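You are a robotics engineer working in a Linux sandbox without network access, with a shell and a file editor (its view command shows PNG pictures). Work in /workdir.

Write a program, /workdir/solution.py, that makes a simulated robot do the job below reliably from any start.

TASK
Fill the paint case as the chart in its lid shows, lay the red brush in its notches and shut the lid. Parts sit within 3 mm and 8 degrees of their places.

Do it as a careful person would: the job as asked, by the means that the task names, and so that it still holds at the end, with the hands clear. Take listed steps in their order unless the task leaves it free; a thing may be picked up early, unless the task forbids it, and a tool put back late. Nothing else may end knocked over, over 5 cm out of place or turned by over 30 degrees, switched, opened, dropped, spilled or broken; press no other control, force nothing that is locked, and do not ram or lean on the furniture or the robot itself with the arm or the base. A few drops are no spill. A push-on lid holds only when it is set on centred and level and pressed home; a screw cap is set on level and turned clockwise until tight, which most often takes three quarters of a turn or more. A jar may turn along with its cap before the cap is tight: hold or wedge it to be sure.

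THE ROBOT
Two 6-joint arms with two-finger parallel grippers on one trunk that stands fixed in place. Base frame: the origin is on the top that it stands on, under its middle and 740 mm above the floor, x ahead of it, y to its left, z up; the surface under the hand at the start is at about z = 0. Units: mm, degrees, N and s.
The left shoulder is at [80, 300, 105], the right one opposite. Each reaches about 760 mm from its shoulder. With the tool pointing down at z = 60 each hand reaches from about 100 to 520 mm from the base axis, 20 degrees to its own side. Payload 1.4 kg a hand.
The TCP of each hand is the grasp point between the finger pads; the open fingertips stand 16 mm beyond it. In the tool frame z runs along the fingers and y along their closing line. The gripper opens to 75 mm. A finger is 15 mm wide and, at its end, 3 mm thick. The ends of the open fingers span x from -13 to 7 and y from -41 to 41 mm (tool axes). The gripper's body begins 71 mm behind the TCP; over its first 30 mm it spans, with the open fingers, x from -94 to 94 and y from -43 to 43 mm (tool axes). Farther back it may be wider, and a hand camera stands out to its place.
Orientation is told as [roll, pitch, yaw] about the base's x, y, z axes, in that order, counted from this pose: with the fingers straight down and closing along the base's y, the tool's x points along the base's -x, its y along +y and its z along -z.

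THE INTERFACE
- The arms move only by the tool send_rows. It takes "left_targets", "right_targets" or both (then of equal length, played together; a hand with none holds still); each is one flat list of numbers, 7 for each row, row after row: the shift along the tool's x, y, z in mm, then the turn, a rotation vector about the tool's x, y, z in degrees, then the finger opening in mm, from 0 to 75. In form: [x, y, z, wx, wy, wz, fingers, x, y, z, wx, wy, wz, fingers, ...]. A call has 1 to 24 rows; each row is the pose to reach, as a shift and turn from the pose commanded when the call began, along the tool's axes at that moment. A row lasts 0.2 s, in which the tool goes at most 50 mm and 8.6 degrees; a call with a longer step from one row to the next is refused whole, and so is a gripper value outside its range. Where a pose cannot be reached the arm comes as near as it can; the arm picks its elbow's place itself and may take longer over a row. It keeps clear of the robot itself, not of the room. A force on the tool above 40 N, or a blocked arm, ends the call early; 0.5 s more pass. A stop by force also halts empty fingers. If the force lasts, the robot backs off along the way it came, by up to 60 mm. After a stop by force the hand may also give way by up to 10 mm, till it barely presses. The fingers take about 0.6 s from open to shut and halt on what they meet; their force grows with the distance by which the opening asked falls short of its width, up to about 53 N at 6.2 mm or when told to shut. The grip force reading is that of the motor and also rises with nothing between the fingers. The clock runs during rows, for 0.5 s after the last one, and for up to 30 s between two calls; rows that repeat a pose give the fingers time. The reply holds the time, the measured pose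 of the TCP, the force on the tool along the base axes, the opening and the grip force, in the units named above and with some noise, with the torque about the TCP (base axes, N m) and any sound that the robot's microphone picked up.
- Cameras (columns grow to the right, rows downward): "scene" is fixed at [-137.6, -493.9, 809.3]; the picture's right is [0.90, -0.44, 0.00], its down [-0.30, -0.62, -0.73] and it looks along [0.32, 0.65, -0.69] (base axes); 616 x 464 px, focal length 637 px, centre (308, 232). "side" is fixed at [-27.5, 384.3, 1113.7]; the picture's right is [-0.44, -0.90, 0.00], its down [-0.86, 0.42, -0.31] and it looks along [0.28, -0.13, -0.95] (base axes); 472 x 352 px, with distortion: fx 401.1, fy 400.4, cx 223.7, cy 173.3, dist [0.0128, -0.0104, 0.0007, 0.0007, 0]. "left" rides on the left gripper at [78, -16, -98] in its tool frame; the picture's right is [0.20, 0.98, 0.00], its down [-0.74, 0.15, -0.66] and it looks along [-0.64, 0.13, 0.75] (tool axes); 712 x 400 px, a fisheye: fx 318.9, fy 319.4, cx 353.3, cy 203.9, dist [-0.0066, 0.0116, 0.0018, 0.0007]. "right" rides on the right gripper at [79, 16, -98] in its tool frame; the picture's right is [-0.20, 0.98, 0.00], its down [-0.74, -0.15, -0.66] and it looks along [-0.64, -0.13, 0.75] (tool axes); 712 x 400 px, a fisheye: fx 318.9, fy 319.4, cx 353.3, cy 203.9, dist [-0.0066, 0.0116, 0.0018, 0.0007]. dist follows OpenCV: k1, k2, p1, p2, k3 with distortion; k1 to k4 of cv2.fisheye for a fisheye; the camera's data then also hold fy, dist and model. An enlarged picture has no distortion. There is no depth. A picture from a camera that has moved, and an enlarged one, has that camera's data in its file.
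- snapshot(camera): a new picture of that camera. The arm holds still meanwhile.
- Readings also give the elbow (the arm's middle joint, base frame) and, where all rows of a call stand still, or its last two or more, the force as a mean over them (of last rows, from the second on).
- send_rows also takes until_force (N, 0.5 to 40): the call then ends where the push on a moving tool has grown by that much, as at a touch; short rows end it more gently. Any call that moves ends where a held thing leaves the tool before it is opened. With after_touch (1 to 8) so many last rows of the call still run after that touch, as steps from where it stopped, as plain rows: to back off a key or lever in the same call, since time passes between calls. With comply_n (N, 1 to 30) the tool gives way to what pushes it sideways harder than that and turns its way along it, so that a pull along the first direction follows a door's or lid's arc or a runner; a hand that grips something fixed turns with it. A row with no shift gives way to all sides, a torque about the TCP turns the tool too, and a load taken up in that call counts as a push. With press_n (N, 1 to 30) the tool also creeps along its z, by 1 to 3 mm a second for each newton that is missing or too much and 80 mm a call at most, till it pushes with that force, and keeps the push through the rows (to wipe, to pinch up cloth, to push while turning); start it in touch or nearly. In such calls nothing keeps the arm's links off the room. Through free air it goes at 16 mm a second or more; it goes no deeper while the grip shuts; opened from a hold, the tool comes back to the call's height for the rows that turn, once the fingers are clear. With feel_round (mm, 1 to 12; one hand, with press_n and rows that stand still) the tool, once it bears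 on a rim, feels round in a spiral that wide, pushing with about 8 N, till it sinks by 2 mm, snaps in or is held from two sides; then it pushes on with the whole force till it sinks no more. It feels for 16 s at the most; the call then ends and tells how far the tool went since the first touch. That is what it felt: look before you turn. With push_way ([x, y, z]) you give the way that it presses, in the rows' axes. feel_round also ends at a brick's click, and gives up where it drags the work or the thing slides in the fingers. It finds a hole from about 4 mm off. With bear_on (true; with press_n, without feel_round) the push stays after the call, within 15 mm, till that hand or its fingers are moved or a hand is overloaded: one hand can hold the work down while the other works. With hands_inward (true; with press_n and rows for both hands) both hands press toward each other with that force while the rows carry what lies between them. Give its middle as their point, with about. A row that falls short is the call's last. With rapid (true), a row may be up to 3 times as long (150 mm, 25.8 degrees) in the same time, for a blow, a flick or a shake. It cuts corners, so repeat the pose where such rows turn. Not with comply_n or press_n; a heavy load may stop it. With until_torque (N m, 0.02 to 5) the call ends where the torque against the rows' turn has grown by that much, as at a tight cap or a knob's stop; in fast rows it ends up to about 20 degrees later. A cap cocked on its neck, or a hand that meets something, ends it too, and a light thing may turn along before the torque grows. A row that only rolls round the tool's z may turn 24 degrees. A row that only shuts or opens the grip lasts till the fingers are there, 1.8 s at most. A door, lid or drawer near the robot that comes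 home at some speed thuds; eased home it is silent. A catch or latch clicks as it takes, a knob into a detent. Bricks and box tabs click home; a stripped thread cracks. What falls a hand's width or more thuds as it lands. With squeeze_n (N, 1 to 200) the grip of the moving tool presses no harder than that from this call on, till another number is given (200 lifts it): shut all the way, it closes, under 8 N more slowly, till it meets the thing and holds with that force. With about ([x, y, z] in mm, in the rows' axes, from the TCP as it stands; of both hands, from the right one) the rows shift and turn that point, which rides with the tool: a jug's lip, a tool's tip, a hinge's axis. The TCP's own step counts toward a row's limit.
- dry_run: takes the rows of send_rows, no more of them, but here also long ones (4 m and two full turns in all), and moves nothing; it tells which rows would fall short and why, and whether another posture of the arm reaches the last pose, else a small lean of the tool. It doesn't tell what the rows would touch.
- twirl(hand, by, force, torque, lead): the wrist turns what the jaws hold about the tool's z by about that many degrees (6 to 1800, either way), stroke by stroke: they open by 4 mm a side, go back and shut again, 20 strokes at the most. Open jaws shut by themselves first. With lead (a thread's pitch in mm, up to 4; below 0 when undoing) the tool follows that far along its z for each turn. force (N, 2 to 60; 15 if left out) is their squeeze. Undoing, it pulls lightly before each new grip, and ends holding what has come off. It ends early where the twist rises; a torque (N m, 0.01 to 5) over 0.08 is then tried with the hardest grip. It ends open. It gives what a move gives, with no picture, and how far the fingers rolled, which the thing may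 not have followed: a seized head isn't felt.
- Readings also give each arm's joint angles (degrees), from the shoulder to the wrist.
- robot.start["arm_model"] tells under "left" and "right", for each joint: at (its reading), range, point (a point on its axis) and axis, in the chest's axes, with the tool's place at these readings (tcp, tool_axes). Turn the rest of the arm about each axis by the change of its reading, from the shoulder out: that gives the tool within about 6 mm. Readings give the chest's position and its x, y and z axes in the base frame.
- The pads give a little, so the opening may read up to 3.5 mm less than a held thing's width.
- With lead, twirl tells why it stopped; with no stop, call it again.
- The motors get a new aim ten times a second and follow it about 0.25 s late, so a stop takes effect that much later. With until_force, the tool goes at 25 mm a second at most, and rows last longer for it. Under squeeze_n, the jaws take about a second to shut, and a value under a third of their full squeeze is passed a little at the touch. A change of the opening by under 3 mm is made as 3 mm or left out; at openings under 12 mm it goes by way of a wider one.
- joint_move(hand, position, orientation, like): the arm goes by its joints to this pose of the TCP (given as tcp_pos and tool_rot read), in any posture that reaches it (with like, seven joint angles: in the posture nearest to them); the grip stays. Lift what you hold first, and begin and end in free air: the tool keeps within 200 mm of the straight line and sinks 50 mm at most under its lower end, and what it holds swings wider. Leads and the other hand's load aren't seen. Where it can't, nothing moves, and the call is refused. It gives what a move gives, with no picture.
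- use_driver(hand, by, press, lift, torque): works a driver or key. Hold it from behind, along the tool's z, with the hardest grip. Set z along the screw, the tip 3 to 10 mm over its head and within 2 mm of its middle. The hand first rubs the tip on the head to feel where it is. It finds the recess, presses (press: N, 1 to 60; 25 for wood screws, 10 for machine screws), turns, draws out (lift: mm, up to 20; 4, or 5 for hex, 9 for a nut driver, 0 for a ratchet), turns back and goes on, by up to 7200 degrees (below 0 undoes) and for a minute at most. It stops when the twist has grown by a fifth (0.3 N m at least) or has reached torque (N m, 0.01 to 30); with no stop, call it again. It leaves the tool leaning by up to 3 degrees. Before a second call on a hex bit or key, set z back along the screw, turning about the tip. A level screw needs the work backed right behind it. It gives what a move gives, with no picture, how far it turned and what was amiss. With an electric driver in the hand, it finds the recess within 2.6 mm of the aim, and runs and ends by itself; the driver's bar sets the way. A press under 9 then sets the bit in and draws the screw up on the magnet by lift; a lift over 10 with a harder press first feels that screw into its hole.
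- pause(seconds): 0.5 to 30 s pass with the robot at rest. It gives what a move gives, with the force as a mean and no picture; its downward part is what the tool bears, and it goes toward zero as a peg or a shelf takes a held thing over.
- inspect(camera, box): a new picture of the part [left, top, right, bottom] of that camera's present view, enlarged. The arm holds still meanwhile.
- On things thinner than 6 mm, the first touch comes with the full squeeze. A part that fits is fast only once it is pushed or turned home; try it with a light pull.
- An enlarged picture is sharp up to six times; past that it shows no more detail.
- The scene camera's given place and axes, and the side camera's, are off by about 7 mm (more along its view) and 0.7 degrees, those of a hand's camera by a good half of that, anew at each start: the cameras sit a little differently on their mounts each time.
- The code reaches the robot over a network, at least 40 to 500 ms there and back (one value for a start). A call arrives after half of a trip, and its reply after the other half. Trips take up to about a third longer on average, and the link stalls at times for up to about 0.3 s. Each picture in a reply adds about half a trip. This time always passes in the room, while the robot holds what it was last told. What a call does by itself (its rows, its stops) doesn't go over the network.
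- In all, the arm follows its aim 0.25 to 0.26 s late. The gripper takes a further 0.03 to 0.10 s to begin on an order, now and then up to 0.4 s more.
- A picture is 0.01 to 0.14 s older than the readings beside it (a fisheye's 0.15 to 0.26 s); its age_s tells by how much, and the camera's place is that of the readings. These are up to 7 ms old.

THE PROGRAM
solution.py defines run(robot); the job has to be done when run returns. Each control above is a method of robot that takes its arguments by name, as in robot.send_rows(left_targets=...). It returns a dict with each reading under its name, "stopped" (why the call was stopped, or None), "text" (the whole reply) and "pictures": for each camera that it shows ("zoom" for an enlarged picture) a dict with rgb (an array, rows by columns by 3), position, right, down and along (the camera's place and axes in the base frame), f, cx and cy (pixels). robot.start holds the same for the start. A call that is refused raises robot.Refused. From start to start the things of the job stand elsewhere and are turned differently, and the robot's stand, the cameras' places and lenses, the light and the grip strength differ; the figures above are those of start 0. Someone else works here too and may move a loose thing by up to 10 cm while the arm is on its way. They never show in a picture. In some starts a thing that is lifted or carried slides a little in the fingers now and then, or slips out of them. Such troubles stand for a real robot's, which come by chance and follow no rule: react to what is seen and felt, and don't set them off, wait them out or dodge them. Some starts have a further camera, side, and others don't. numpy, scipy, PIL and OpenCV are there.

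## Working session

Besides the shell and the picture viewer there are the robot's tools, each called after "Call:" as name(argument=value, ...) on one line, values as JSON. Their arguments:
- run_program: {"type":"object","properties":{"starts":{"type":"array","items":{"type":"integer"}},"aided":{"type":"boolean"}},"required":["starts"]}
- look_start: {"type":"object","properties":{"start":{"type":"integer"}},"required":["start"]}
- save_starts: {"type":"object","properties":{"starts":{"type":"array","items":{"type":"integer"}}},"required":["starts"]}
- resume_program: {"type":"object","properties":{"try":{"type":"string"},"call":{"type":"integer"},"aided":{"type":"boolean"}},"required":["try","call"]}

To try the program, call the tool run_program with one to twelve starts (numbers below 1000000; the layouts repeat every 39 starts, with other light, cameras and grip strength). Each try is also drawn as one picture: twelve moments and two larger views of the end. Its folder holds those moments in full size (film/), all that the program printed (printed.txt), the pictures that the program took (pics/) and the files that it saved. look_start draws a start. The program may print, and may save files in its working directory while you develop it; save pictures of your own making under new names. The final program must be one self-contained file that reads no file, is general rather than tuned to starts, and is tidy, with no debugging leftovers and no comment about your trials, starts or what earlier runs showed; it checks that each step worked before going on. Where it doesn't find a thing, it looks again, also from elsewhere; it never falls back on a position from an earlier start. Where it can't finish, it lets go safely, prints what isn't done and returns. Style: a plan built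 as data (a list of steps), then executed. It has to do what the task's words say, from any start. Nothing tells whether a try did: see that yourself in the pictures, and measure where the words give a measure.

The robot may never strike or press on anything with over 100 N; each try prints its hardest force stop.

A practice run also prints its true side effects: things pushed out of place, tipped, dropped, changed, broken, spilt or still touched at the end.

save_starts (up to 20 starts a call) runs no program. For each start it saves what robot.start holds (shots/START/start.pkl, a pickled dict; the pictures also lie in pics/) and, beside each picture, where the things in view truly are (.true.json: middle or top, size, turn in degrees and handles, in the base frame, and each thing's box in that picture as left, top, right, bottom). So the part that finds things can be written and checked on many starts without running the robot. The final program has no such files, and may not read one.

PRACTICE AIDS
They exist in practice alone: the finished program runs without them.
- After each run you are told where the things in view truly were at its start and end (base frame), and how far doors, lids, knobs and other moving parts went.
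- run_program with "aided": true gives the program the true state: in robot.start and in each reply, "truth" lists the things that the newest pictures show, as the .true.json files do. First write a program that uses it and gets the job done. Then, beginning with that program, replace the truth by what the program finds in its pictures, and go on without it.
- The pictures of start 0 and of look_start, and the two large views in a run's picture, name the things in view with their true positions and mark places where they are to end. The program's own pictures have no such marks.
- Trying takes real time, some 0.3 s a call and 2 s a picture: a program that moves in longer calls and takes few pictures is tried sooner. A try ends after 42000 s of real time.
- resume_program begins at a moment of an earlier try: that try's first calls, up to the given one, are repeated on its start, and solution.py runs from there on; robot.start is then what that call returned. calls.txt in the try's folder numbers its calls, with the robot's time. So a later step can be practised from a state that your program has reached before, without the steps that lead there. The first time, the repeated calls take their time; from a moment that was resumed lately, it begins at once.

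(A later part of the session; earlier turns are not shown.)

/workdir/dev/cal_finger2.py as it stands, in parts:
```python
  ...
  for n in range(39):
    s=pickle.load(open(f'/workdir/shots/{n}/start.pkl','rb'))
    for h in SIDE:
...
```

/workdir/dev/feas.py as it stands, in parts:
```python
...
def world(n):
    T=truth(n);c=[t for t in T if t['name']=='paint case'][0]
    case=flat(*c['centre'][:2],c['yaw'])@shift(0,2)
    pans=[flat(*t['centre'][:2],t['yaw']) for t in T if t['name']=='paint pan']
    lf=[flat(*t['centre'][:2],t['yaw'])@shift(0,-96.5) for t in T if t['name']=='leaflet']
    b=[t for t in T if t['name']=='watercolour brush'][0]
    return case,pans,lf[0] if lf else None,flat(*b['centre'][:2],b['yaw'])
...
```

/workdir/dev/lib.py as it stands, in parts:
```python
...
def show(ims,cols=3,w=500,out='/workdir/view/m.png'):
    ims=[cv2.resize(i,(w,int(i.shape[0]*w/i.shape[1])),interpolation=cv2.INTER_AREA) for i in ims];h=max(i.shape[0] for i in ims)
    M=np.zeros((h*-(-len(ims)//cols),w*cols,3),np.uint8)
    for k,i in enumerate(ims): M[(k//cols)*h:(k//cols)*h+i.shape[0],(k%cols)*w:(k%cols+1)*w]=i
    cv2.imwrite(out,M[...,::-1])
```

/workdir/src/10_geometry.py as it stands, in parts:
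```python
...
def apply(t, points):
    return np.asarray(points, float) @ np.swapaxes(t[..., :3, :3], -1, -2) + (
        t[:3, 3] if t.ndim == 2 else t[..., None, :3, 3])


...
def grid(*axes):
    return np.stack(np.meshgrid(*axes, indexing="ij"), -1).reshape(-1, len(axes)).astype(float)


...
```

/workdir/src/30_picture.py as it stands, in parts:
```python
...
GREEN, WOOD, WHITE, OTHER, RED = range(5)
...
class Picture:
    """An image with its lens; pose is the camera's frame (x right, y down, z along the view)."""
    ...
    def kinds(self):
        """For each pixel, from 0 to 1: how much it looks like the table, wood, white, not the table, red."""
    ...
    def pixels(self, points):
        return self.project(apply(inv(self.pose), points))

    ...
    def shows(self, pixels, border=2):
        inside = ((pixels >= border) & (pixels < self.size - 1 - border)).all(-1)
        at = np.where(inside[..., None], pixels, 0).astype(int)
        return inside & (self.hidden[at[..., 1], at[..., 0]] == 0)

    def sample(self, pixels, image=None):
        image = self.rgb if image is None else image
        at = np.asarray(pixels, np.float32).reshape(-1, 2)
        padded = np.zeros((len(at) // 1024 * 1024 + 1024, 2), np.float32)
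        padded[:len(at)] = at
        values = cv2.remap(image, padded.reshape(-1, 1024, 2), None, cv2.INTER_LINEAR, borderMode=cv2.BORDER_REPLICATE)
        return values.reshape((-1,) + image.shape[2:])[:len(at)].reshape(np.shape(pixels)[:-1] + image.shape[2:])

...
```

```bash
cd /workdir; cat src/50_arm.py; cat dev/exp_world.py dev/exp_ins.py; cat dev/lib.py; cat dev/build.sh
```

```text
# ---------------------------------------------------------------------------
# Driving one arm
# ---------------------------------------------------------------------------

class Setback(Exception):
    """A step did not go as planned; it may be tried again after a fresh look."""


RIGHT_MOUNT = from_vector([78.5, 16.2, -97.8, -29.5, -36.28, 96.85])
MOUNT = {"right": RIGHT_MOUNT, "left": np.diag([1, -1, 1, 1.0]) @ RIGHT_MOUNT @ np.diag([-1, 1, 1, 1.0])}
OPEN = 75.0


def finger_hulls(opening):
    """Convex pieces of the gripper, in the tool frame."""
    hulls = [np.array([(x, s * (opening / 2 + y), z) for z, front, back, thick in pair
                       for x in (front, back) for y in (0, thick)])
             for s in (1, -1) for pair in zip(FINGER, FINGER[1:])]
    return hulls + [grid((-96, 15), (-62, 62), (-56, -75))]


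class Arm:
    """Poses given to and taken from an arm are true ones: the readings, corrected by learned joint offsets."""

    OFFSET_SPREAD = np.array([0.3, 0.8, 0.8, 2.0, 2.0, 2.0])

    def __init__(self, robot, side):
        self.robot, self.side = robot, side
        self.lens = Picture(robot.start["pictures"][side])
        self.gain, self.mount, self.mount_known = self.lens.gain, MOUNT[side], False
        self.offsets, self.offset_covariance = np.zeros(6), np.diag(self.OFFSET_SPREAD ** 2)
        self.take_readings(robot.start)
        self.sent, self.opening = self.read, min(self.width, OPEN)
        self.find_mount(self.lens)

    def take_readings(self, reply):
        roll, pitch, yaw = reply[self.side + "_tool_rot"]
        self.read = frame(rot(2, yaw) @ rot(1, pitch) @ rot(0, roll) @ TOOL_DOWN, reply[self.side + "_tcp_pos"])
        self.width = reply[self.side + "_width"]

    def offset(self, tools, offsets):
        return links_of(self.side, joints_of(self.side, tools) + offsets)[3]

    @property
    def tool(self):
        return self.offset(self.read, self.offsets)

    @property
    def aim(self):
        return self.offset(self.sent, self.offsets)

    def balls(self):
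        return arm_balls(self.side, joints_of(self.side, self.tool), self.width)

    def move(self, tools=None, opening=None, pace=1.0, rest=1, **options):
        """Pass through the tool frames; pace 1 is 10 mm or 2 degrees a row, and may be given for each frame."""
        self.opening = self.opening if opening is None else float(np.clip(opening, 0, OPEN))
        rows = [self.sent]
        if tools is not None:
            corners = np.concatenate([[self.sent], self.offset(np.reshape(tools, (-1, 4, 4)), -self.offsets)])
            legs = to_vector(inv(corners[:-1]) @ corners[1:])
            times = np.r_[0, np.cumsum(np.maximum(norm(legs[:, :3]) / 10, norm(legs[:, 3:]) / 2) / pace + 1e-6)]
            places = np.interp(np.linspace(0, times[-1], int(times[-1]) + 2)[1:], times, np.arange(len(times)))
            leg = np.minimum(places.astype(int), len(legs) - 1)
            rows = list(corners[leg] @ from_vector(legs[leg] * (places - leg)[:, None]))
        self.play(rows + rows[-1:] * rest, **options)

    def play(self, rows, **options):
        """Send poses, in the arm's own reckoning, one to a row."""
        for first in range(0, len(rows), 24):
            part = np.array(rows[first:first + 24])
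            targets = np.column_stack([to_vector(inv(self.sent) @ part), np.full(len(part), self.opening)])
            reply = self.reply = self.robot.send_rows(**{self.side + "_targets": targets.ravel().tolist()}, **options)
            self.take_readings(reply)
            astray = norm(self.read[:3, 3] - part[-1, :3, 3]) > 25
            self.sent = self.read if reply["stopped"] or astray else part[-1]
            if reply["stopped"] or astray:
                raise Setback(reply["stopped"] or f"the {self.side} arm fell short of its aim")

    def settle(self, tool, way=(0, 0, -6.0)):
        """Arrive along the way with every joint turning, so that play and friction are taken up alike each time."""
        end = joints_of(self.side, tool)
        lead = joints_of(self.side, shift(*np.negative(way)) @ tool) - end
        lead = np.where(np.abs(lead) < 0.02, 1, np.sign(lead)) * np.maximum(np.abs(lead), (0.8, 0.6, 0.6, 1.1, 1.1, 1.1))
        start = links_of(self.side, end + lead)[3]
        count = int(max(norm(start[:3, 3] - self.aim[:3, 3]) / 15, norm(to_vector(inv(self.aim) @ start)[3:]) / 4)) + 1
        tools = [*between(self.aim, start, np.arange(1, count + 1) / count),
                 *links_of(self.side, end + np.outer((1, 0.65, 0.3, 0, 0), lead))[3]]
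        self.play(list(self.offset(np.array(tools), -self.offsets)))

    def look(self, at=None, half_width=200):
        """An enlarged picture from the hand's camera round a point, with the fingers marked as hidden."""
        self.lens.pose = self.tool @ self.mount
        middle = self.lens.centre if at is None else self.lens.pixels(np.array([at]))[0]
        half = np.minimum(half_width, self.lens.size / 2)
        middle = np.clip(middle, half, self.lens.size - half)
        box = np.round(np.r_[middle - half, middle + half]).astype(int).tolist()
        return self.adopt(self.robot.inspect(camera=self.side, box=box)["pictures"]["zoom"])

    def adopt(self, data):
        picture = Picture(data, self.gain)
        self.gain = picture.gain
        if not self.mount_known:
            self.find_mount(picture)
        picture.pose = self.tool @ self.mount
        for hull in finger_hulls(self.width):
            picture.hide(apply(inv(self.mount), hull), picture.focal[0] * (0.002 if self.mount_known else 0.04))
        return picture

    def find_mount(self, picture):
        """Find where the camera really sits on the hand from how it sees the open fingers."""
        if self.width < 55:
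            return
        picture.pose = MOUNT[self.side]
        reaches = np.array((14, 9, 6, 4, 3, 2, 2)) * max(1, picture.focal[0] / 450)
        fits = [fit_edges(picture, shift(*picture.pose[:3, :3] @ seed), lambda eye: finger_edges(self.width), reaches,
                          (4, 4, 4, 0.4, 0.4, 0.4), HERE) for seed in grid((-3, 3), (0,), (-5, 5))]
        best = max(fits, key=lambda fit: fit.found)
        if best.share > 0.78 and best.shown > 60:
            self.mount, self.mount_known = inv(best.pose) @ picture.pose, True

    def learn_level(self, picture, fit, height=0.0):
        """Refine the joint offsets from a thing that lies flat at a known height; moves picture and fit along."""
        in_tool = inv(self.tool) @ fit.pose

        def faults(offsets):
            pose = self.offset(self.read, offsets) @ in_tool
            return np.stack([pose[..., 2, 3] - height, -np.degrees(pose[..., 2, 1]), np.degrees(pose[..., 2, 0])], -1)

        fault = faults(self.offsets)
        slopes = (faults(self.offsets + 0.1 * np.eye(6)) - fault).T / 0.1
        covariance = self.offset_covariance + np.diag((0.06 * self.OFFSET_SPREAD) ** 2)
        noise = 9 * fit.covariance[2:5, 2:5] + np.diag([0.6, 0.25, 0.25]) ** 2
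        spread = slopes @ covariance @ slopes.T + noise
        if fault @ np.linalg.solve(spread, fault) < 60:
            gain = covariance @ slopes.T @ np.linalg.inv(spread)
            self.offsets = self.offsets - gain @ fault
            self.offset_covariance = covariance - gain @ slopes @ covariance
            picture.pose, fit.pose = self.tool @ self.mount, self.tool @ in_tool
def tworld(r):
    lf=None
    c=thing(r,'paint case')[0];case=flat(*c['centre'][:2],c['yaw'])@shift(0,2)
    obs=case_blocks(case)+notch_blocks(case)+lid_blocks(case,112)+[pan_block(flat(*t['centre'][:2],t['yaw'])) for t in thing(r,'paint pan')]
    for t in thing(r,'leaflet'): lf=flat(*t['centre'][:2],t['yaw'])@shift(0,-96.5);obs+=leaflet_blocks(lf,5)
    b=thing(r,'watercolour brush')[0];brush=flat(*b['centre'][:2],b['yaw']);obs+=[block(brush,(-78,-20,0),(78,20,23))]
    return case,obs,lf,brush
def grasp(k,pitch,low=7.0):
    R=rot(2,90*k)@rot(1,pitch)@TOOL_DOWN
    tips=np.array([(TIP_FRONT,0,16),(TIP_BACK,0,16),(-13,0,6)])@R.T
    mid=np.array([-1,0,12.])@R.T
    return frame(R,(-mid[0],-mid[1],low-tips[:,2].min()))
LOG=[]
class Ins:
    def __init__(s,robot,h):
        s.robot=robot;s.h=h;s.arms={k:Arm(robot,k) for k in SIDE};s.a=s.arms[h];s.rng=np.random.default_rng(0)
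        s.case,s.obs,_,_=tworld(robot.start);s.filled=[]
    def space(s,w,load=None): return Space(s.h,s.obs,w,load,other=s.arms['left' if s.h=='right' else 'right'].balls())
    def travel(s,T,w):
        p=s.space(w).way(s.a.aim,T,s.rng);s.a.move(p,pace=3)
    def rec(s,p,tag,**kw): LOG.append(dict(tag=tag,pic=dict(rgb=np.clip(p.rgb,0,255).astype(np.uint8),f=p.focal[0],cx=p.centre[0]+.5,cy=p.centre[1]+.5,right=p.pose[:3,0],down=p.pose[:3,1],along=p.pose[:3,2],position=p.pose[:3,3]),tool=s.a.tool,w=s.a.width,truth=s.a.reply.get('truth'),**kw))
    def pick(s,P,k,pitch,sq):
        a=s.a;g=grasp(k,pitch);s.obs=[o for o in s.obs if not(isinstance(o,Box) and norm(o.pose[:2,3]-P[:2,3])<1)]
        s.travel(shift(0,0,35)@P@g,75)
        for z in(12,0):
            p=a.look(apply(P,(0,0,10)),145)
            G=seek(lambda Q:likeness(p,Q,PAN_MARKS,PAN_SOLID)[0],P,[moves(18,3,10,10),moves(3,1,6,3)])[0]
            f=fit_edges(p,G,pan_edges,(16,10,6,4,3,2,2),[5,5,5,4,4,4]);a.learn_level(p,f);P=f.pose;s.rec(p,'pick',pan=P)
            a.opening=50;a.settle(shift(0,0,z)@P@g)
        a.move(opening=0,squeeze_n=sq);s.held=inv(a.tool)@P;a.move(shift(0,0,35)@a.aim,pace=2)
        p=a.look(a.tool[:3,3],145);f=fit_edges(p,a.tool@s.held,pan_edges,(16,10,6,4,3,2,2),[3,3,3,3,3,3]);s.held=inv(a.tool)@f.pose
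        print('held',a.width,round(f.share,2),to_vector(g@s.held),to_vector(s.held)[:3],a.offsets);s.rec(p,'held',pan=f.pose)
    def see(s,tag,wide=False):
        a=s.a;p=a.look(a.tool[:3,3],145)
        f=fit_edges(p,a.tool@s.held,pan_edges,(8,5,3,2,2),[.4,.4,.4,.6,.6,.6]);held=inv(a.tool)@f.pose
        p.hide(apply(inv(p.pose),pan_block(f.pose,.5).corners()),2)
        G=s.case
        if wide: G=seek(lambda P:likeness(p,P,tray_marks(s.filled),CASE_SOLID)[0],s.case,[moves(100,5,15,5),moves(4,1,3,1)])[0]
        c=fit_edges(p,G,lambda e:case_edges(s.filled,e),(20,14,10,6,4,3,2),[9]*6)
        if c.share<.6:
            if not wide: return s.see(tag,True)
            print('case lost',c.share)
        a.learn_level(p,c);s.case=c.pose;s.slip=to_vector(inv(s.held)@held);s.now=held;s.rec(p,tag,pan=a.tool@held,case=c.pose);s.shares=(f.share,c.share)
        return a.tool@held
    def trial(s,well,mode):
        a=s.a;W=lambda:s.case@shift(*WELLS[well],TRAY_Z)
        flip=min((flat(0,0,y) for y in(0,180)),key=lambda F:norm(to_vector(inv(a.tool)@W()@F@inv(s.held))[3:]))
        sx,sy=s.rng.choice([-1,1],2);way=np.array([0,0,-6.]);pre=HERE;hz=4;tol=.45
        if mode=='tilt':
            pre=shift(-1.3*sx,-1.3*sy)@frame(rot(1,5*sx)@rot(0,-3.5*sy));way=W()[:3,:3]@(3*sx,3*sy,-6);hz=6.5;tol=1.
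        goal=lambda z:W()@shift(0,0,z)@pre@flip
        a.move(shift(0,0,4)@goal(14)@inv(s.held),pace=2);a.settle(goal(9)@inv(s.held),way);z=9;es=[]
        for n in range(5):
            P=s.see('hover');s.held=s.now;e=to_vector(inv(goal(z)@flip)@P@flip);aim=goal(hz)@inv(P)@a.aim;es.append(e[:2])
            if n and (norm(e[:2])<tol and abs(e[5])<tol*1.1 and norm(e[3:5])<1 or n==4): break
            a.settle(aim,way);z=hz
        up=W()[:3,2];a0=a.aim;down=lambda to:shift(*-up*(z+e[2]-to))@a0;txt=''
        try:
            if mode=='plain': a.move(down(-4),pace=.3)
            else:
                side=shift(*W()[:3,:3]@(sx,sy,0)*4.5)
                a.move([down(.5),side@down(.3),side@down(-3.2)],pace=.2)
        except Setback as x: txt='STOP '+str(x)[:150]
        P=s.see('in');r=to_vector(inv(W())@P@flip)
        print(mode,'OK' if r[2]<-1.5 else '--',well,(int(sx),int(sy)),'hov',np.round(es,1).tolist(),'%.1f'%e[5],'end',r[[0,1,2,5]],'slip %.1f'%(norm(s.slip[3:])),'%.2f %.2f'%s.shares,txt)
        s.held=s.now
        a.move([shift(0,0,6)@a.tool,shift(0,0,22)@a.tool],pace=.5)
def run(robot):
    case=tworld(robot.start)[0];h='left' if case[1,3]>0 else 'right';s=Ins(robot,h);across=case[1,3]>100
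    pans=[flat(*t['centre'][:2],t['yaw']) for t in thing(robot.start,'paint pan')];opts=[];wells=[8,9,7,2,3] if h=='left' else [9,10,8,3,4]
    for P in pans:
        sp=Space(h,[o for o in s.obs if not(isinstance(o,Box) and norm(o.pose[:2,3]-P[:2,3])<1)],60)
        for pitch in range(-40,41,10):
            for k in((0,2) if across else (1,3)):
                g=grasp(k,pitch)
                if min(sp.gaps([P@g,shift(0,0,35)@P@g]))<3: continue
                for y in(0,180):
                    T=[case@shift(*WELLS[w],z)@flat(0,0,y)@g for w in wells for z in(14,40)];ok=s.space(30).gaps(T).reshape(-1,2).min(1)>5
                    ok&=joint_room(joints_of(h,np.array(T))).reshape(-1,2).min(1)>7
                    opts.append((ok.sum()*100-abs(pitch+10)-norm(P[:2,3]-case[:2,3])/100,len(opts),P,k,pitch,y,[w for w,o in zip(wells,ok) if o]))
    _,_,P,k,pitch,y,wells=max(opts);print(h,k,pitch,wells);s.pick(P,k,pitch,30)
    s.travel(s.case@shift(*WELLS[wells[0]],35)@flat(0,0,y)@inv(s.held),30);s.see('first',True)
    try:
        for n in range(16): s.trial(wells[n%len(wells)],['plain','tilt'][n%2])
    finally: pickle.dump(LOG,open('log.pkl','wb'))
import sys,glob,pickle,time,json,os
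sys.path.insert(0,'/workdir/dev')
for f in sorted(glob.glob('/workdir/src/*.py')): exec(compile(open(f).read(),f,'exec'))
np.set_printoptions(precision=2,suppress=True,linewidth=190)
def rpose(r,h):
    a=r[h+'_tool_rot'];return frame(rot(2,a[2])@rot(1,a[1])@rot(0,a[0])@TOOL_DOWN,r[h+'_tcp_pos'])
def loadlog(run): return pickle.load(open(glob.glob(f'/workdir/runs/{run}*')[0]+'/log.pkl','rb'))
def hide_hand0(p,T,w,grow=20):
    C=inv(p.pose)@T
    for s in(1,-1):
        for a,b in zip(FINGER,FINGER[1:]):
            pts=np.array([(x,s*(w/2+y),z) for z,f,bk,t in(a,b) for x in(f,bk) for y in(0,t)]);p.hide(apply(C,pts),grow)
    p.hide(apply(C,grid((-96,15),(-60,60),(-55,-75))),grow)
def draw(p,pts=(),scale=1):
    im=np.clip(p.rgb,0,255).astype(np.uint8).copy();im[p.hidden>0]=(im[p.hidden>0]*.6+(0,0,60)).astype(np.uint8)
    if scale!=1: im=cv2.resize(im,None,fx=scale,fy=scale,interpolation=cv2.INTER_CUBIC)
    for P,c in pts:
        for u in p.pixels(P):
            if (abs(u)<5000).all(): cv2.circle(im,tuple(np.round(((u+.5)*scale-.5)*16).astype(int).tolist()),20,c,-1,cv2.LINE_AA,4)
    return im
def show(ims,cols=3,w=500,out='/workdir/view/m.png'):
    ims=[cv2.resize(i,(w,int(i.shape[0]*w/i.shape[1])),interpolation=cv2.INTER_AREA) for i in ims];h=max(i.shape[0] for i in ims)
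    M=np.zeros((h*-(-len(ims)//cols),w*cols,3),np.uint8)
    for k,i in enumerate(ims): M[(k//cols)*h:(k//cols)*h+i.shape[0],(k%cols)*w:(k%cols+1)*w]=i
    cv2.imwrite(out,M[...,::-1])
#!/bin/bash
cd /workdir
if [ -n "$1" ]; then cat ${SRC:-src/*.py} dev/exp_common.py "$@" > solution.py; else cat src/*.py > solution.py; fi
```

```bash
cd /workdir; cat dev/exp_common.py dev/feas.py dev/summ.py dev/mont.py dev/logmont.py; cat dev/exp_lid.py; ls shots/0 shots/0/pics; cat shots/0/pics/000_scene.true.json | head -80
```

```text
import pickle, time
class X:
    def __init__(s,robot):
        s.robot=robot;s.r=robot.start;s.log=[];s.cmd={h:s.pose(h) for h in SIDE};s.w={h:s.r[h+'_width'] for h in SIDE}
    def pose(s,h):
        a=s.r[h+'_tool_rot'];return frame(rot(2,a[2])@rot(1,a[1])@rot(0,a[0])@TOOL_DOWN,s.r[h+'_tcp_pos'])
    def go(s,h,Ts,w=None,hold=0,mm=30,deg=6,**kw):
        if w is not None:s.w[h]=min(75,w)
        Ts=[Ts] if np.ndim(Ts)==2 else Ts
        path=[];a=s.cmd[h]
        for T in Ts:
            v=to_vector(inv(a)@T);n=max(1,int(np.ceil(max(norm(v[:3])/mm,norm(v[3:])/deg))))
            path+=list(between(a,T,np.arange(1,n+1)/n));a=T
        path+=[a]*hold
        for i in range(0,len(path),24):
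            v=to_vector(inv(s.cmd[h])@np.array(path[i:i+24]))
            s.r=s.robot.send_rows(**{h+'_targets':np.column_stack([v,np.full(len(v),min(75,s.w[h]))]).ravel().tolist()},**kw)
            s.cmd[h]=path[i:i+24][-1]
            if s.r['stopped']:
                print('STOP',s.r['stopped']);s.cmd[h]=s.pose(h);break
        return s.r
    def pic(s,cam,box,tag=''):
        p=s.robot.inspect(camera=cam,box=box)['pictures']['zoom']
        s.log.append(dict(tag=tag,cam=cam,pic=p,r={k:v for k,v in s.r.items() if k not in('pictures','text','arm_model')},cmd=dict(s.cmd)));return p
    def save(s): pickle.dump(s.log,open('log.pkl','wb'))
def tool(p,yaw=0,pitch=0,lean=0): return frame(rot(2,yaw)@rot(1,pitch)@rot(0,lean)@TOOL_DOWN,p)
def at_tip(p,yaw=0,pitch=0,lean=0): return tool(p,yaw,pitch,lean)@shift(-1,0,-16)
def thing(r,name): return [t for t in r['truth'] if t['name']==name]
np.set_printoptions(precision=2,suppress=True,linewidth=160)
import sys; sys.path.insert(0,'/workdir/dev')
exec(open('/workdir/src/10_geometry.py').read())
from summ import truth
import time
NL=sum(len(b) for b in LINK_BALLS)
def clearance(side,T,opening,obs,load=None):
    q=joints_of(side,T);ok=joint_room(q)>1.5;out=np.full(len(T),-99.)
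    if not ok.any(): return out
    c,r=arm_balls(side,q[ok],opening,load)
    tip=apply(T[ok],[(0,0,16)]);r=r+0.05*np.maximum(norm(c-tip)-15,0)
    d=c[...,2].copy()
    for o in obs: d=np.minimum(d,o.distance(c))
    for o in TRUNK: d[:,NL-4:]=np.minimum(d[:,NL-4:],o.distance(c[:,NL-4:]))
    out[ok]=(d-r).min(-1);return out
def grasp(k,pitch,extra=0,lean=0):
    R=rot(2,90*k+extra)@rot(1,pitch)@rot(0,lean)@TOOL_DOWN
    tips=np.array([(TIP_FRONT,0,16),(TIP_BACK,0,16),(-13,0,6)])@R.T
    mid=np.array([-1,0,12.])@R.T
    return frame(R,(-mid[0],-mid[1],7.5-tips[:,2].min()))
PITCH=np.arange(-45,46,5)
G=np.array([grasp(k,p) for k in range(4) for p in PITCH]).reshape(4,-1,4,4)
def world(n):
    T=truth(n);c=[t for t in T if t['name']=='paint case'][0]
    case=flat(*c['centre'][:2],c['yaw'])@shift(0,2)
    pans=[flat(*t['centre'][:2],t['yaw']) for t in T if t['name']=='paint pan']
    lf=[flat(*t['centre'][:2],t['yaw'])@shift(0,-96.5) for t in T if t['name']=='leaflet']
    b=[t for t in T if t['name']=='watercolour brush'][0]
    return case,pans,lf[0] if lf else None,flat(*b['centre'][:2],b['yaw'])
if __name__=='__main__':
  for n in range(39):
    case,pans,lf,brush=world(n)
    base=case_blocks(case)+notch_blocks(case)+(leaflet_blocks(lf,0) if lf is not None else [])+[block(brush,(-78,-5,10),(78,5,23)),block(brush,(-45,-20,0),(45,20,20))]
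    lid=lid_blocks(case,112)
    def opts(side,P,obs,extra):
        return np.array([clearance(side,P@G[k],(36 if k%2==0 else 24)+extra,obs) for k in range(4)])>0.5
    s=''
    for w in WELLS:
        others=[pan_block(case@shift(*v,4)) for v in WELLS if v!=w]
        o={h:opts(h,case@shift(*w,4),base+lid+others,4) for h in SIDE}
        def d(h):
            a=o[h].any(0)
            return '--' if not a.any() else '%2d'%abs(PITCH[a]).min()
        s+=d('left')+'/'+d('right')+' '
    bad=[]
    for i,P in enumerate(pans):
        others=[pan_block(p) for j,p in enumerate(pans) if j!=i]
        m=[min([abs(PITCH[a]).min() for a in [opts(h,P,base+l+others,12).any(0) for h in SIDE] if a.any()],default=None) for l in (lid,[])]
        if m[0] is None or m[0]>30: bad.append((np.round(apply(inv(case),P[:3,3])[:2]).astype(int).tolist(),m[0] and int(m[0]),m[1] and int(m[1])))
    print('%2d'%n,s,bad)
import json,pickle,numpy as np
from PIL import Image, ImageDraw
def truth(n):
    T={}
    for c in ['scene','side','left','right']:
        try: d=json.load(open(f'/workdir/shots/{n}/pics/000_{c}.true.json'))
        except: continue
        for t in d['things']:
            T[(t['name'],tuple(t['centre']))]=t
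    return list(T.values())
if __name__=='__main__':
  for n in range(39):
    s=pickle.load(open(f'shots/{n}/start.pkl','rb'))
    T=truth(n)
    print('==',n,list(s['pictures']),s['pictures']['scene']['position'],s['pictures']['scene']['rgb'].shape, s['left_tcp_pos'])
    for t in T:
        if t['name']!='paint pan':
            print('   ',{k:v for k,v in t.items() if k not in('box','tilt','moves')})
    P=[t for t in T if t['name']=='paint pan']
    print('    pans',len(P),set(tuple(t['size']) for t in P),[(int(t['centre'][0]),int(t['centre'][1]),int(t['centre'][2])) for t in P])
import sys
from PIL import Image, ImageDraw
def mont(files,out,cols=3,w=640,rot=()):
    ims=[Image.open(f).convert('RGB') for f in files]
    ims=[i.rotate(180) if k in rot else i for k,i in enumerate(ims)]
    ims=[i.resize((w,int(i.size[1]*w/i.size[0])),Image.LANCZOS) for i in ims]
    h=max(i.size[1] for i in ims);rows=(len(ims)+cols-1)//cols
    M=Image.new('RGB',(w*cols,h*rows))
    for k,i in enumerate(ims):
        ImageDraw.Draw(i).text((4,4),'/'.join(files[k].split('/')[-3:]),fill='red');M.paste(i,((k%cols)*w,(k//cols)*h))
    M.save(out)
if __name__=='__main__':
    mont(sys.argv[3:],'/workdir/view/m.png',int(sys.argv[1]),int(sys.argv[2]))
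import sys,pickle,numpy as np
from PIL import Image,ImageDraw
log=pickle.load(open(sys.argv[1]+'/log.pkl','rb'));cols=int(sys.argv[2]);w=int(sys.argv[3]);idx=[int(a) for a in sys.argv[4:]]
rows=-(-len(idx)//cols);M=Image.new('RGB',(cols*w,rows*w))
for k,i in enumerate(idx):
    im=Image.fromarray(np.asarray(log[i]['pic']['rgb'],np.uint8));s=w/max(im.size);im=im.resize((int(im.size[0]*s),int(im.size[1]*s)),Image.LANCZOS)
    ImageDraw.Draw(im).text((4,4),f"{i} {log[i]['tag']}",fill='yellow');M.paste(im,((k%cols)*w,(k//cols)*w))
M.save('/workdir/view/m.png')
def run(robot):
    x=X(robot);h='right'
    case=flat(294,-176,-90)@shift(0,2)
    x.go(h,[tool([400,-298,240],0,-25),at_tip([490,-200,200],0,-25),at_tip([490,-200,135],0,-20)],w=0)
    def rep(tag):
        r=robot.snapshot(camera='side')
        print(tag,[t['now'] for t in thing(r,'paint case lid')],[t['centre'] for t in thing(r,'paint case')],x.r[h+'_tcp_pos'],x.r[h+'_ft_force'],[l for l in x.r['text'].split('\n') if 'sound' in l or 'hear' in l])
    def P(a,gap=6,rad=145): return apply(lid_frame(case,a),(24,-rad,LID_THICK+gap))
    a0=112
    for a in (100,85,70,55,35):
        x.go(h,[at_tip(P(b),0,-20) for b in np.linspace(a0,a,5)],hold=1);rep('push %d'%a)
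        x.go(h,at_tip(P(a,26),0,-20),hold=3);rep('back')
        a0=a
    x.go(h,[at_tip(P(b),0,-10) for b in np.linspace(a0,3,10)],hold=1);rep('push 3')
    x.pic('side',[180,100,320,210])
    for g in (0,-3,-6,-9,-12):
        x.go(h,at_tip(P(0,g),0,-10),hold=2);rep('press %d'%g)
    x.go(h,at_tip(P(0,80),0,-10),hold=2);rep('off')
    x.pic('scene',[330,200,510,360]);print(x.r['text'])
shots/0:
pics
start.pkl

shots/0/pics:
000_left.json
000_left.png
000_left.true.json
000_right.json
000_right.png
000_right.true.json
000_scene.json
000_scene.png
000_scene.true.json
000_side.json
000_side.png
000_side.true.json
{"time_s": 0.0, "things": [{"name": "paint case", "centre": [355.0, 184.0, 9.0], "size": [244.0, 164.0, 18.0], "yaw": -176.0, "tilt": 0, "foot_top_z": [0.0, 18.0], "box": [308, 198, 453, 304]}, {"name": "paint pan", "centre": [292.0, -125.0, 8.0], "size": [24.0, 36.0, 15.0], "yaw": 15.0, "tilt": 0, "foot_top_z": [0.0, 15.0], "box": [449, 380, 481, 411]}, {"name": "paint pan", "centre": [248.0, 35.0, 8.0], "size": [24.0, 36.0, 15.0], "yaw": 87.0, "tilt": 0, "foot_top_z": [0.0, 15.0], "box": [368, 316, 395, 338]}, {"name": "paint pan", "centre": [218.0, 352.0, 8.0], "size": [24.0, 36.0, 15.0], "yaw": 11.0, "tilt": 0, "foot_top_z": [0.0, 15.0], "box": [272, 204, 293, 224]}, {"name": "paint pan", "centre": [152.0, 100.0, 8.0], "size": [24.0, 36.0, 15.0], "yaw": -29.0, "tilt": 0, "foot_top_z": [0.0, 15.0], "box": [301, 307, 317, 330]}, {"name": "paint pan", "centre": [297.0, 405.0, 8.0], "size": [24.0, 36.0, 15.0], "yaw": -96.0, "tilt": 0, "foot_top_z": [0.0, 15.0], "box": [297, 179, 318, 194]}, {"name": "paint pan", "centre": [297.0, 313.0, 8.0], "size": [24.0, 36.0, 15.0], "yaw": -7.0, "tilt": 0, "foot_top_z": [0.0, 15.0], "box": [319, 204, 338, 224]}, {"name": "paint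 pan", "centre": [266.0, 557.0, 8.0], "size": [24.0, 36.0, 15.0], "yaw": 51.0, "tilt": 0, "foot_top_z": [0.0, 15.0], "box": [262, 145, 273, 157]}, {"name": "paint pan", "centre": [413.0, -33.0, 8.0], "size": [24.0, 36.0, 15.0], "yaw": -74.0, "tilt": 0, "foot_top_z": [0.0, 15.0], "box": [479, 309, 506, 334]}, {"name": "paint pan", "centre": [230.0, -91.0, 8.0], "size": [24.0, 36.0, 15.0], "yaw": 142.0, "tilt": 0, "foot_top_z": [0.0, 15.0], "box": [406, 379, 425, 408]}, {"name": "paint pan", "centre": [408.0, -165.0, 8.0], "size": [24.0, 36.0, 15.0], "yaw": -97.0, "tilt": 0, "foot_top_z": [0.0, 15.0]}, {"name": "paint pan", "centre": [257.0, 463.0, 8.0], "size": [24.0, 36.0, 15.0], "yaw": -90.0, "tilt": 0, "foot_top_z": [0.0, 15.0], "box": [267, 168, 288, 184]}, {"name": "paint pan", "centre": [203.0, 581.0, 8.0], "size": [24.0, 36.0, 15.0], "yaw": -109.0, "tilt": 0, "foot_top_z": [0.0, 15.0]}, {"name": "watercolour brush", "centre": [319.0, 0.0, 18.0], "size": [156.0, 9.0, 9.0], "yaw": -114.0, "tilt": 0, "foot_top_z": [14.0, 23.0], "box": [422, 285, 442, 364]}, {"name": "paint case lid", "centre": [364.0, 61.0, 84.0], "handles": [[367.0, 30.0, 165.0]], "moves": "turns", "axis": [1.0, 0.07, 0.0], "pivot": [361.0, 104.0, 12.0], "now": 112.0, "shut_open": [0.0, 112.0], "box": [359, 203, 522, 309]}, {"name": "leaflet", "centre": [561.0, 501.0, 133.0], "size": [420.0, 193.0, 265.0], "yaw": -91.0, "tilt": 0, "foot_top_z": [0.0, 265.0], "box": [315, 0, 498, 198]}]}
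```

View /workdir/start0/pics/000_scene.png

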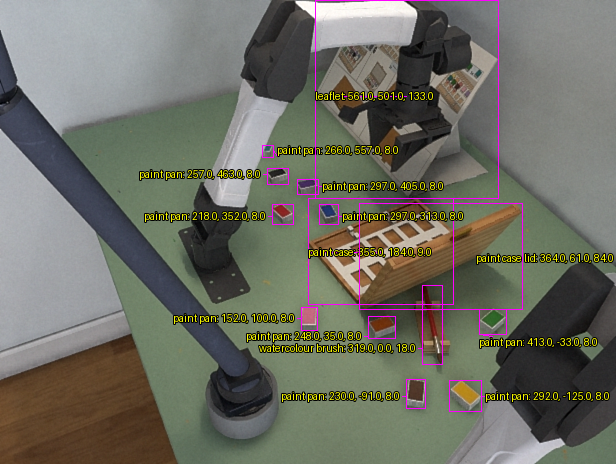

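View /workdir/start0/pics/000_side.png

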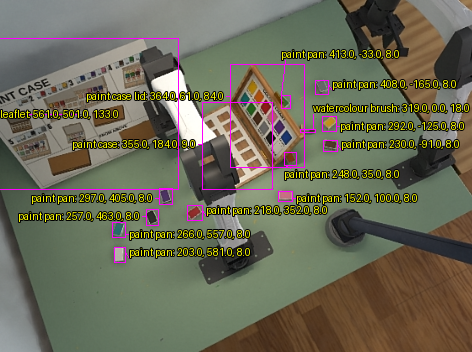

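```bash
cd /workdir
cat > dev/topdown.py <<'E'
from lib import *
from feas import world
xs=np.arange(-300,1000,5.);ys=np.arange(-800,900,5.)
G=grid(xs,ys,(0,))
def px(P): P=np.atleast_2d(P);return np.column_stack([(ys[-1]-P[:,1])/5,(xs[-1]-P[:,0])/5]).round().astype(np.int32)
ims=[]
for n in map(int,sys.argv[1:]):
    s=pickle.load(open(f'/workdir/shots/{n}/start.pkl','rb'))
    im=np.zeros((len(G),3));
    for cam in ('left','right','scene','side'):
        if cam not in s['pictures']: continue
        p=Picture(s['pictures'][cam]);u=p.pixels(G);ok=p.shows(u);g=(p.sample(u,p.kinds[GREEN])>.5)&ok
        if cam in('scene','side'): im[ok&(im[:,1]<100)]=(70,70,70)
        im[g]=(60,170,60) if cam in('scene','side') else (60,130,150)
    im=np.ascontiguousarray(im.reshape(len(xs),len(ys),3)[::-1,::-1]).astype(np.uint8)
    case,pans,lf,brush=world(n)
    def poly(T,x0,y0,x1,y1,c): cv2.polylines(im,[px(apply(T,[(x0,y0,0),(x1,y0,0),(x1,y1,0),(x0,y1,0)]))],True,c,1)
    poly(case,-122,-80,122,80,(255,160,0));poly(case,-122,80,122,165,(255,255,0))
    for P in pans: poly(P,-12,-18,12,18,(255,255,255))
    poly(brush,-78,-4,78,4,(255,0,0))
    if lf is not None: poly(lf,-210,0,210,193,(255,0,255));poly(lf,-210,0,210,8,(255,0,255))
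    for y in(-300,0,300): cv2.circle(im,tuple(px([60*(y!=0),y])[0].tolist()),8,(0,0,255),-1)
    for y in(-300,300): cv2.circle(im,tuple(px([400,y])[0].tolist()),4,(0,255,255),-1)
    cv2.putText(im,str(n),(3,14),0,.5,(255,255,255));ims.append(im)
show(ims,5,340)
E
cd dev; python topdown.py $(seq 0 19); cp ../view/m.png ../view/a.png; python topdown.py $(seq 20 38); grep -h held ../runs/014*/printed.txt ../runs/013*/printed.txt; cut -c1-200 ../runs/008_start14/printed.txt | head -30
```

```text
held 35.2 1.0 [-0.13  0.04  0.57  0.67  0.16 -0.28] [ 0.9  -0.04 23.51] [ 0.   -0.13 -0.16 -0.64 -1.28 -0.2 ]
held 23.1 0.7 [ 0.    0.49  0.18 -0.   -0.23 -0.49] [ 8.08 -0.   23.58] [ 0.   -0.04 -0.02 -0.   -0.44  0.07]
held 23.1 0.99 [-0.03 -0.09  0.22 -0.38  0.51  0.28] [ 0.99 -0.03 23.85] [ 0.    0.04  0.16 -2.62 -0.01 -0.28]
push 100 [99.5] [[294.0, -176.0, 9.0]] [431.3, -199.4, 165.8] [6.1, 1.5, 3.1] []
back [105.7] [[294.0, -176.0, 9.0]] [449.0, -199.4, 162.5] [-4.7, -0.7, -2.7] []
push 85 [87.1] [[294.0, -176.0, 9.0]] [392.9, -199.8, 173.5] [4.6, 0.6, 3.3] []
back [93.6] [[294.0, -176.0, 9.0]] [411.2, -199.8, 177.0] [-1.8, -0.3, -1.1] []
push 70 [-0.0] [[294.0, -176.0, 9.0]] [352.0, -200.2, 173.7] [3.9, 0.5, 3.1] []
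back [-0.0] [[294.0, -176.0, 9.0]] [371.5, -199.6, 181.0] [-3.9, -0.8, -3.8] []
push 55 [-0.0] [[294.0, -176.0, 9.0]] [315.6, -199.0, 163.7] [4.0, 0.2, 2.8] []
back [-0.0] [[294.0, -176.0, 9.0]] [332.4, -198.6, 174.9] [-2.9, -0.5, -3.1] []
push 35 [-0.0] [[294.0, -176.0, 9.0]] [271.1, -199.8, 136.1] [2.2, -0.3, 2.3] []
back [-0.0] [[294.0, -176.0, 9.0]] [283.4, -200.2, 151.3] [-3.0, -0.7, -3.3] []
push 3 [-0.0] [[294.0, -176.0, 9.0]] [232.1, -199.1, 66.5] [2.0, 0.1, 1.6] []
press 0 [-0.0] [[294.0, -176.0, 9.0]] [230.6, -199.0, 53.2] [0.4, -1.3, 1.4] []
press -3 [-0.0] [[294.0, -176.0, 9.0]] [229.9, -200.3, 49.4] [0.2, 1.2, 2.1] []
press -6 [-0.0] [[294.0, -176.0, 9.0]] [230.2, -199.9, 47.1] [0.3, -1.1, 1.9] []
press -9 [-0.0] [[294.0, -176.0, 9.0]] [230.1, -199.9, 45.7] [-2.1, -0.8, 11.6] []
press -12 [-0.0] [[294.0, -176.0, 9.0]] [229.8, -200.0, 45.0] [0.6, 0.0, 20.3] []
off [-0.0] [[294.0, -176.0, 9.0]] [230.4, -199.5, 130.5] [0.3, -0.7, -3.0] []
clock: 41.6
left_tcp_pos: [398.2, 297.1, 137.4]
left_tool_rot: [-0.3, 0.0, 0.2]
left_ft_force: [0.2, 0.5, 0.1]
left_mean force: [-0.36, 0.12, 0.14]
left_wrist_torque: [-0.03, 0.02, -0.02]
left_width: 75.0
left_grip_force: 0.0
left_joint angles: [0.3, 25.1, 0.0, 71.0, 83.9, 89.7, 0.5]
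left_elbow: [191.9, 299.1, 344.1]
right_tcp_pos: [230.4, -199.5, 130.5]
right_tool_rot: [0.4, -10.0, 0.2]
right_ft_force: [0.3, -0.7, -3.0]
```

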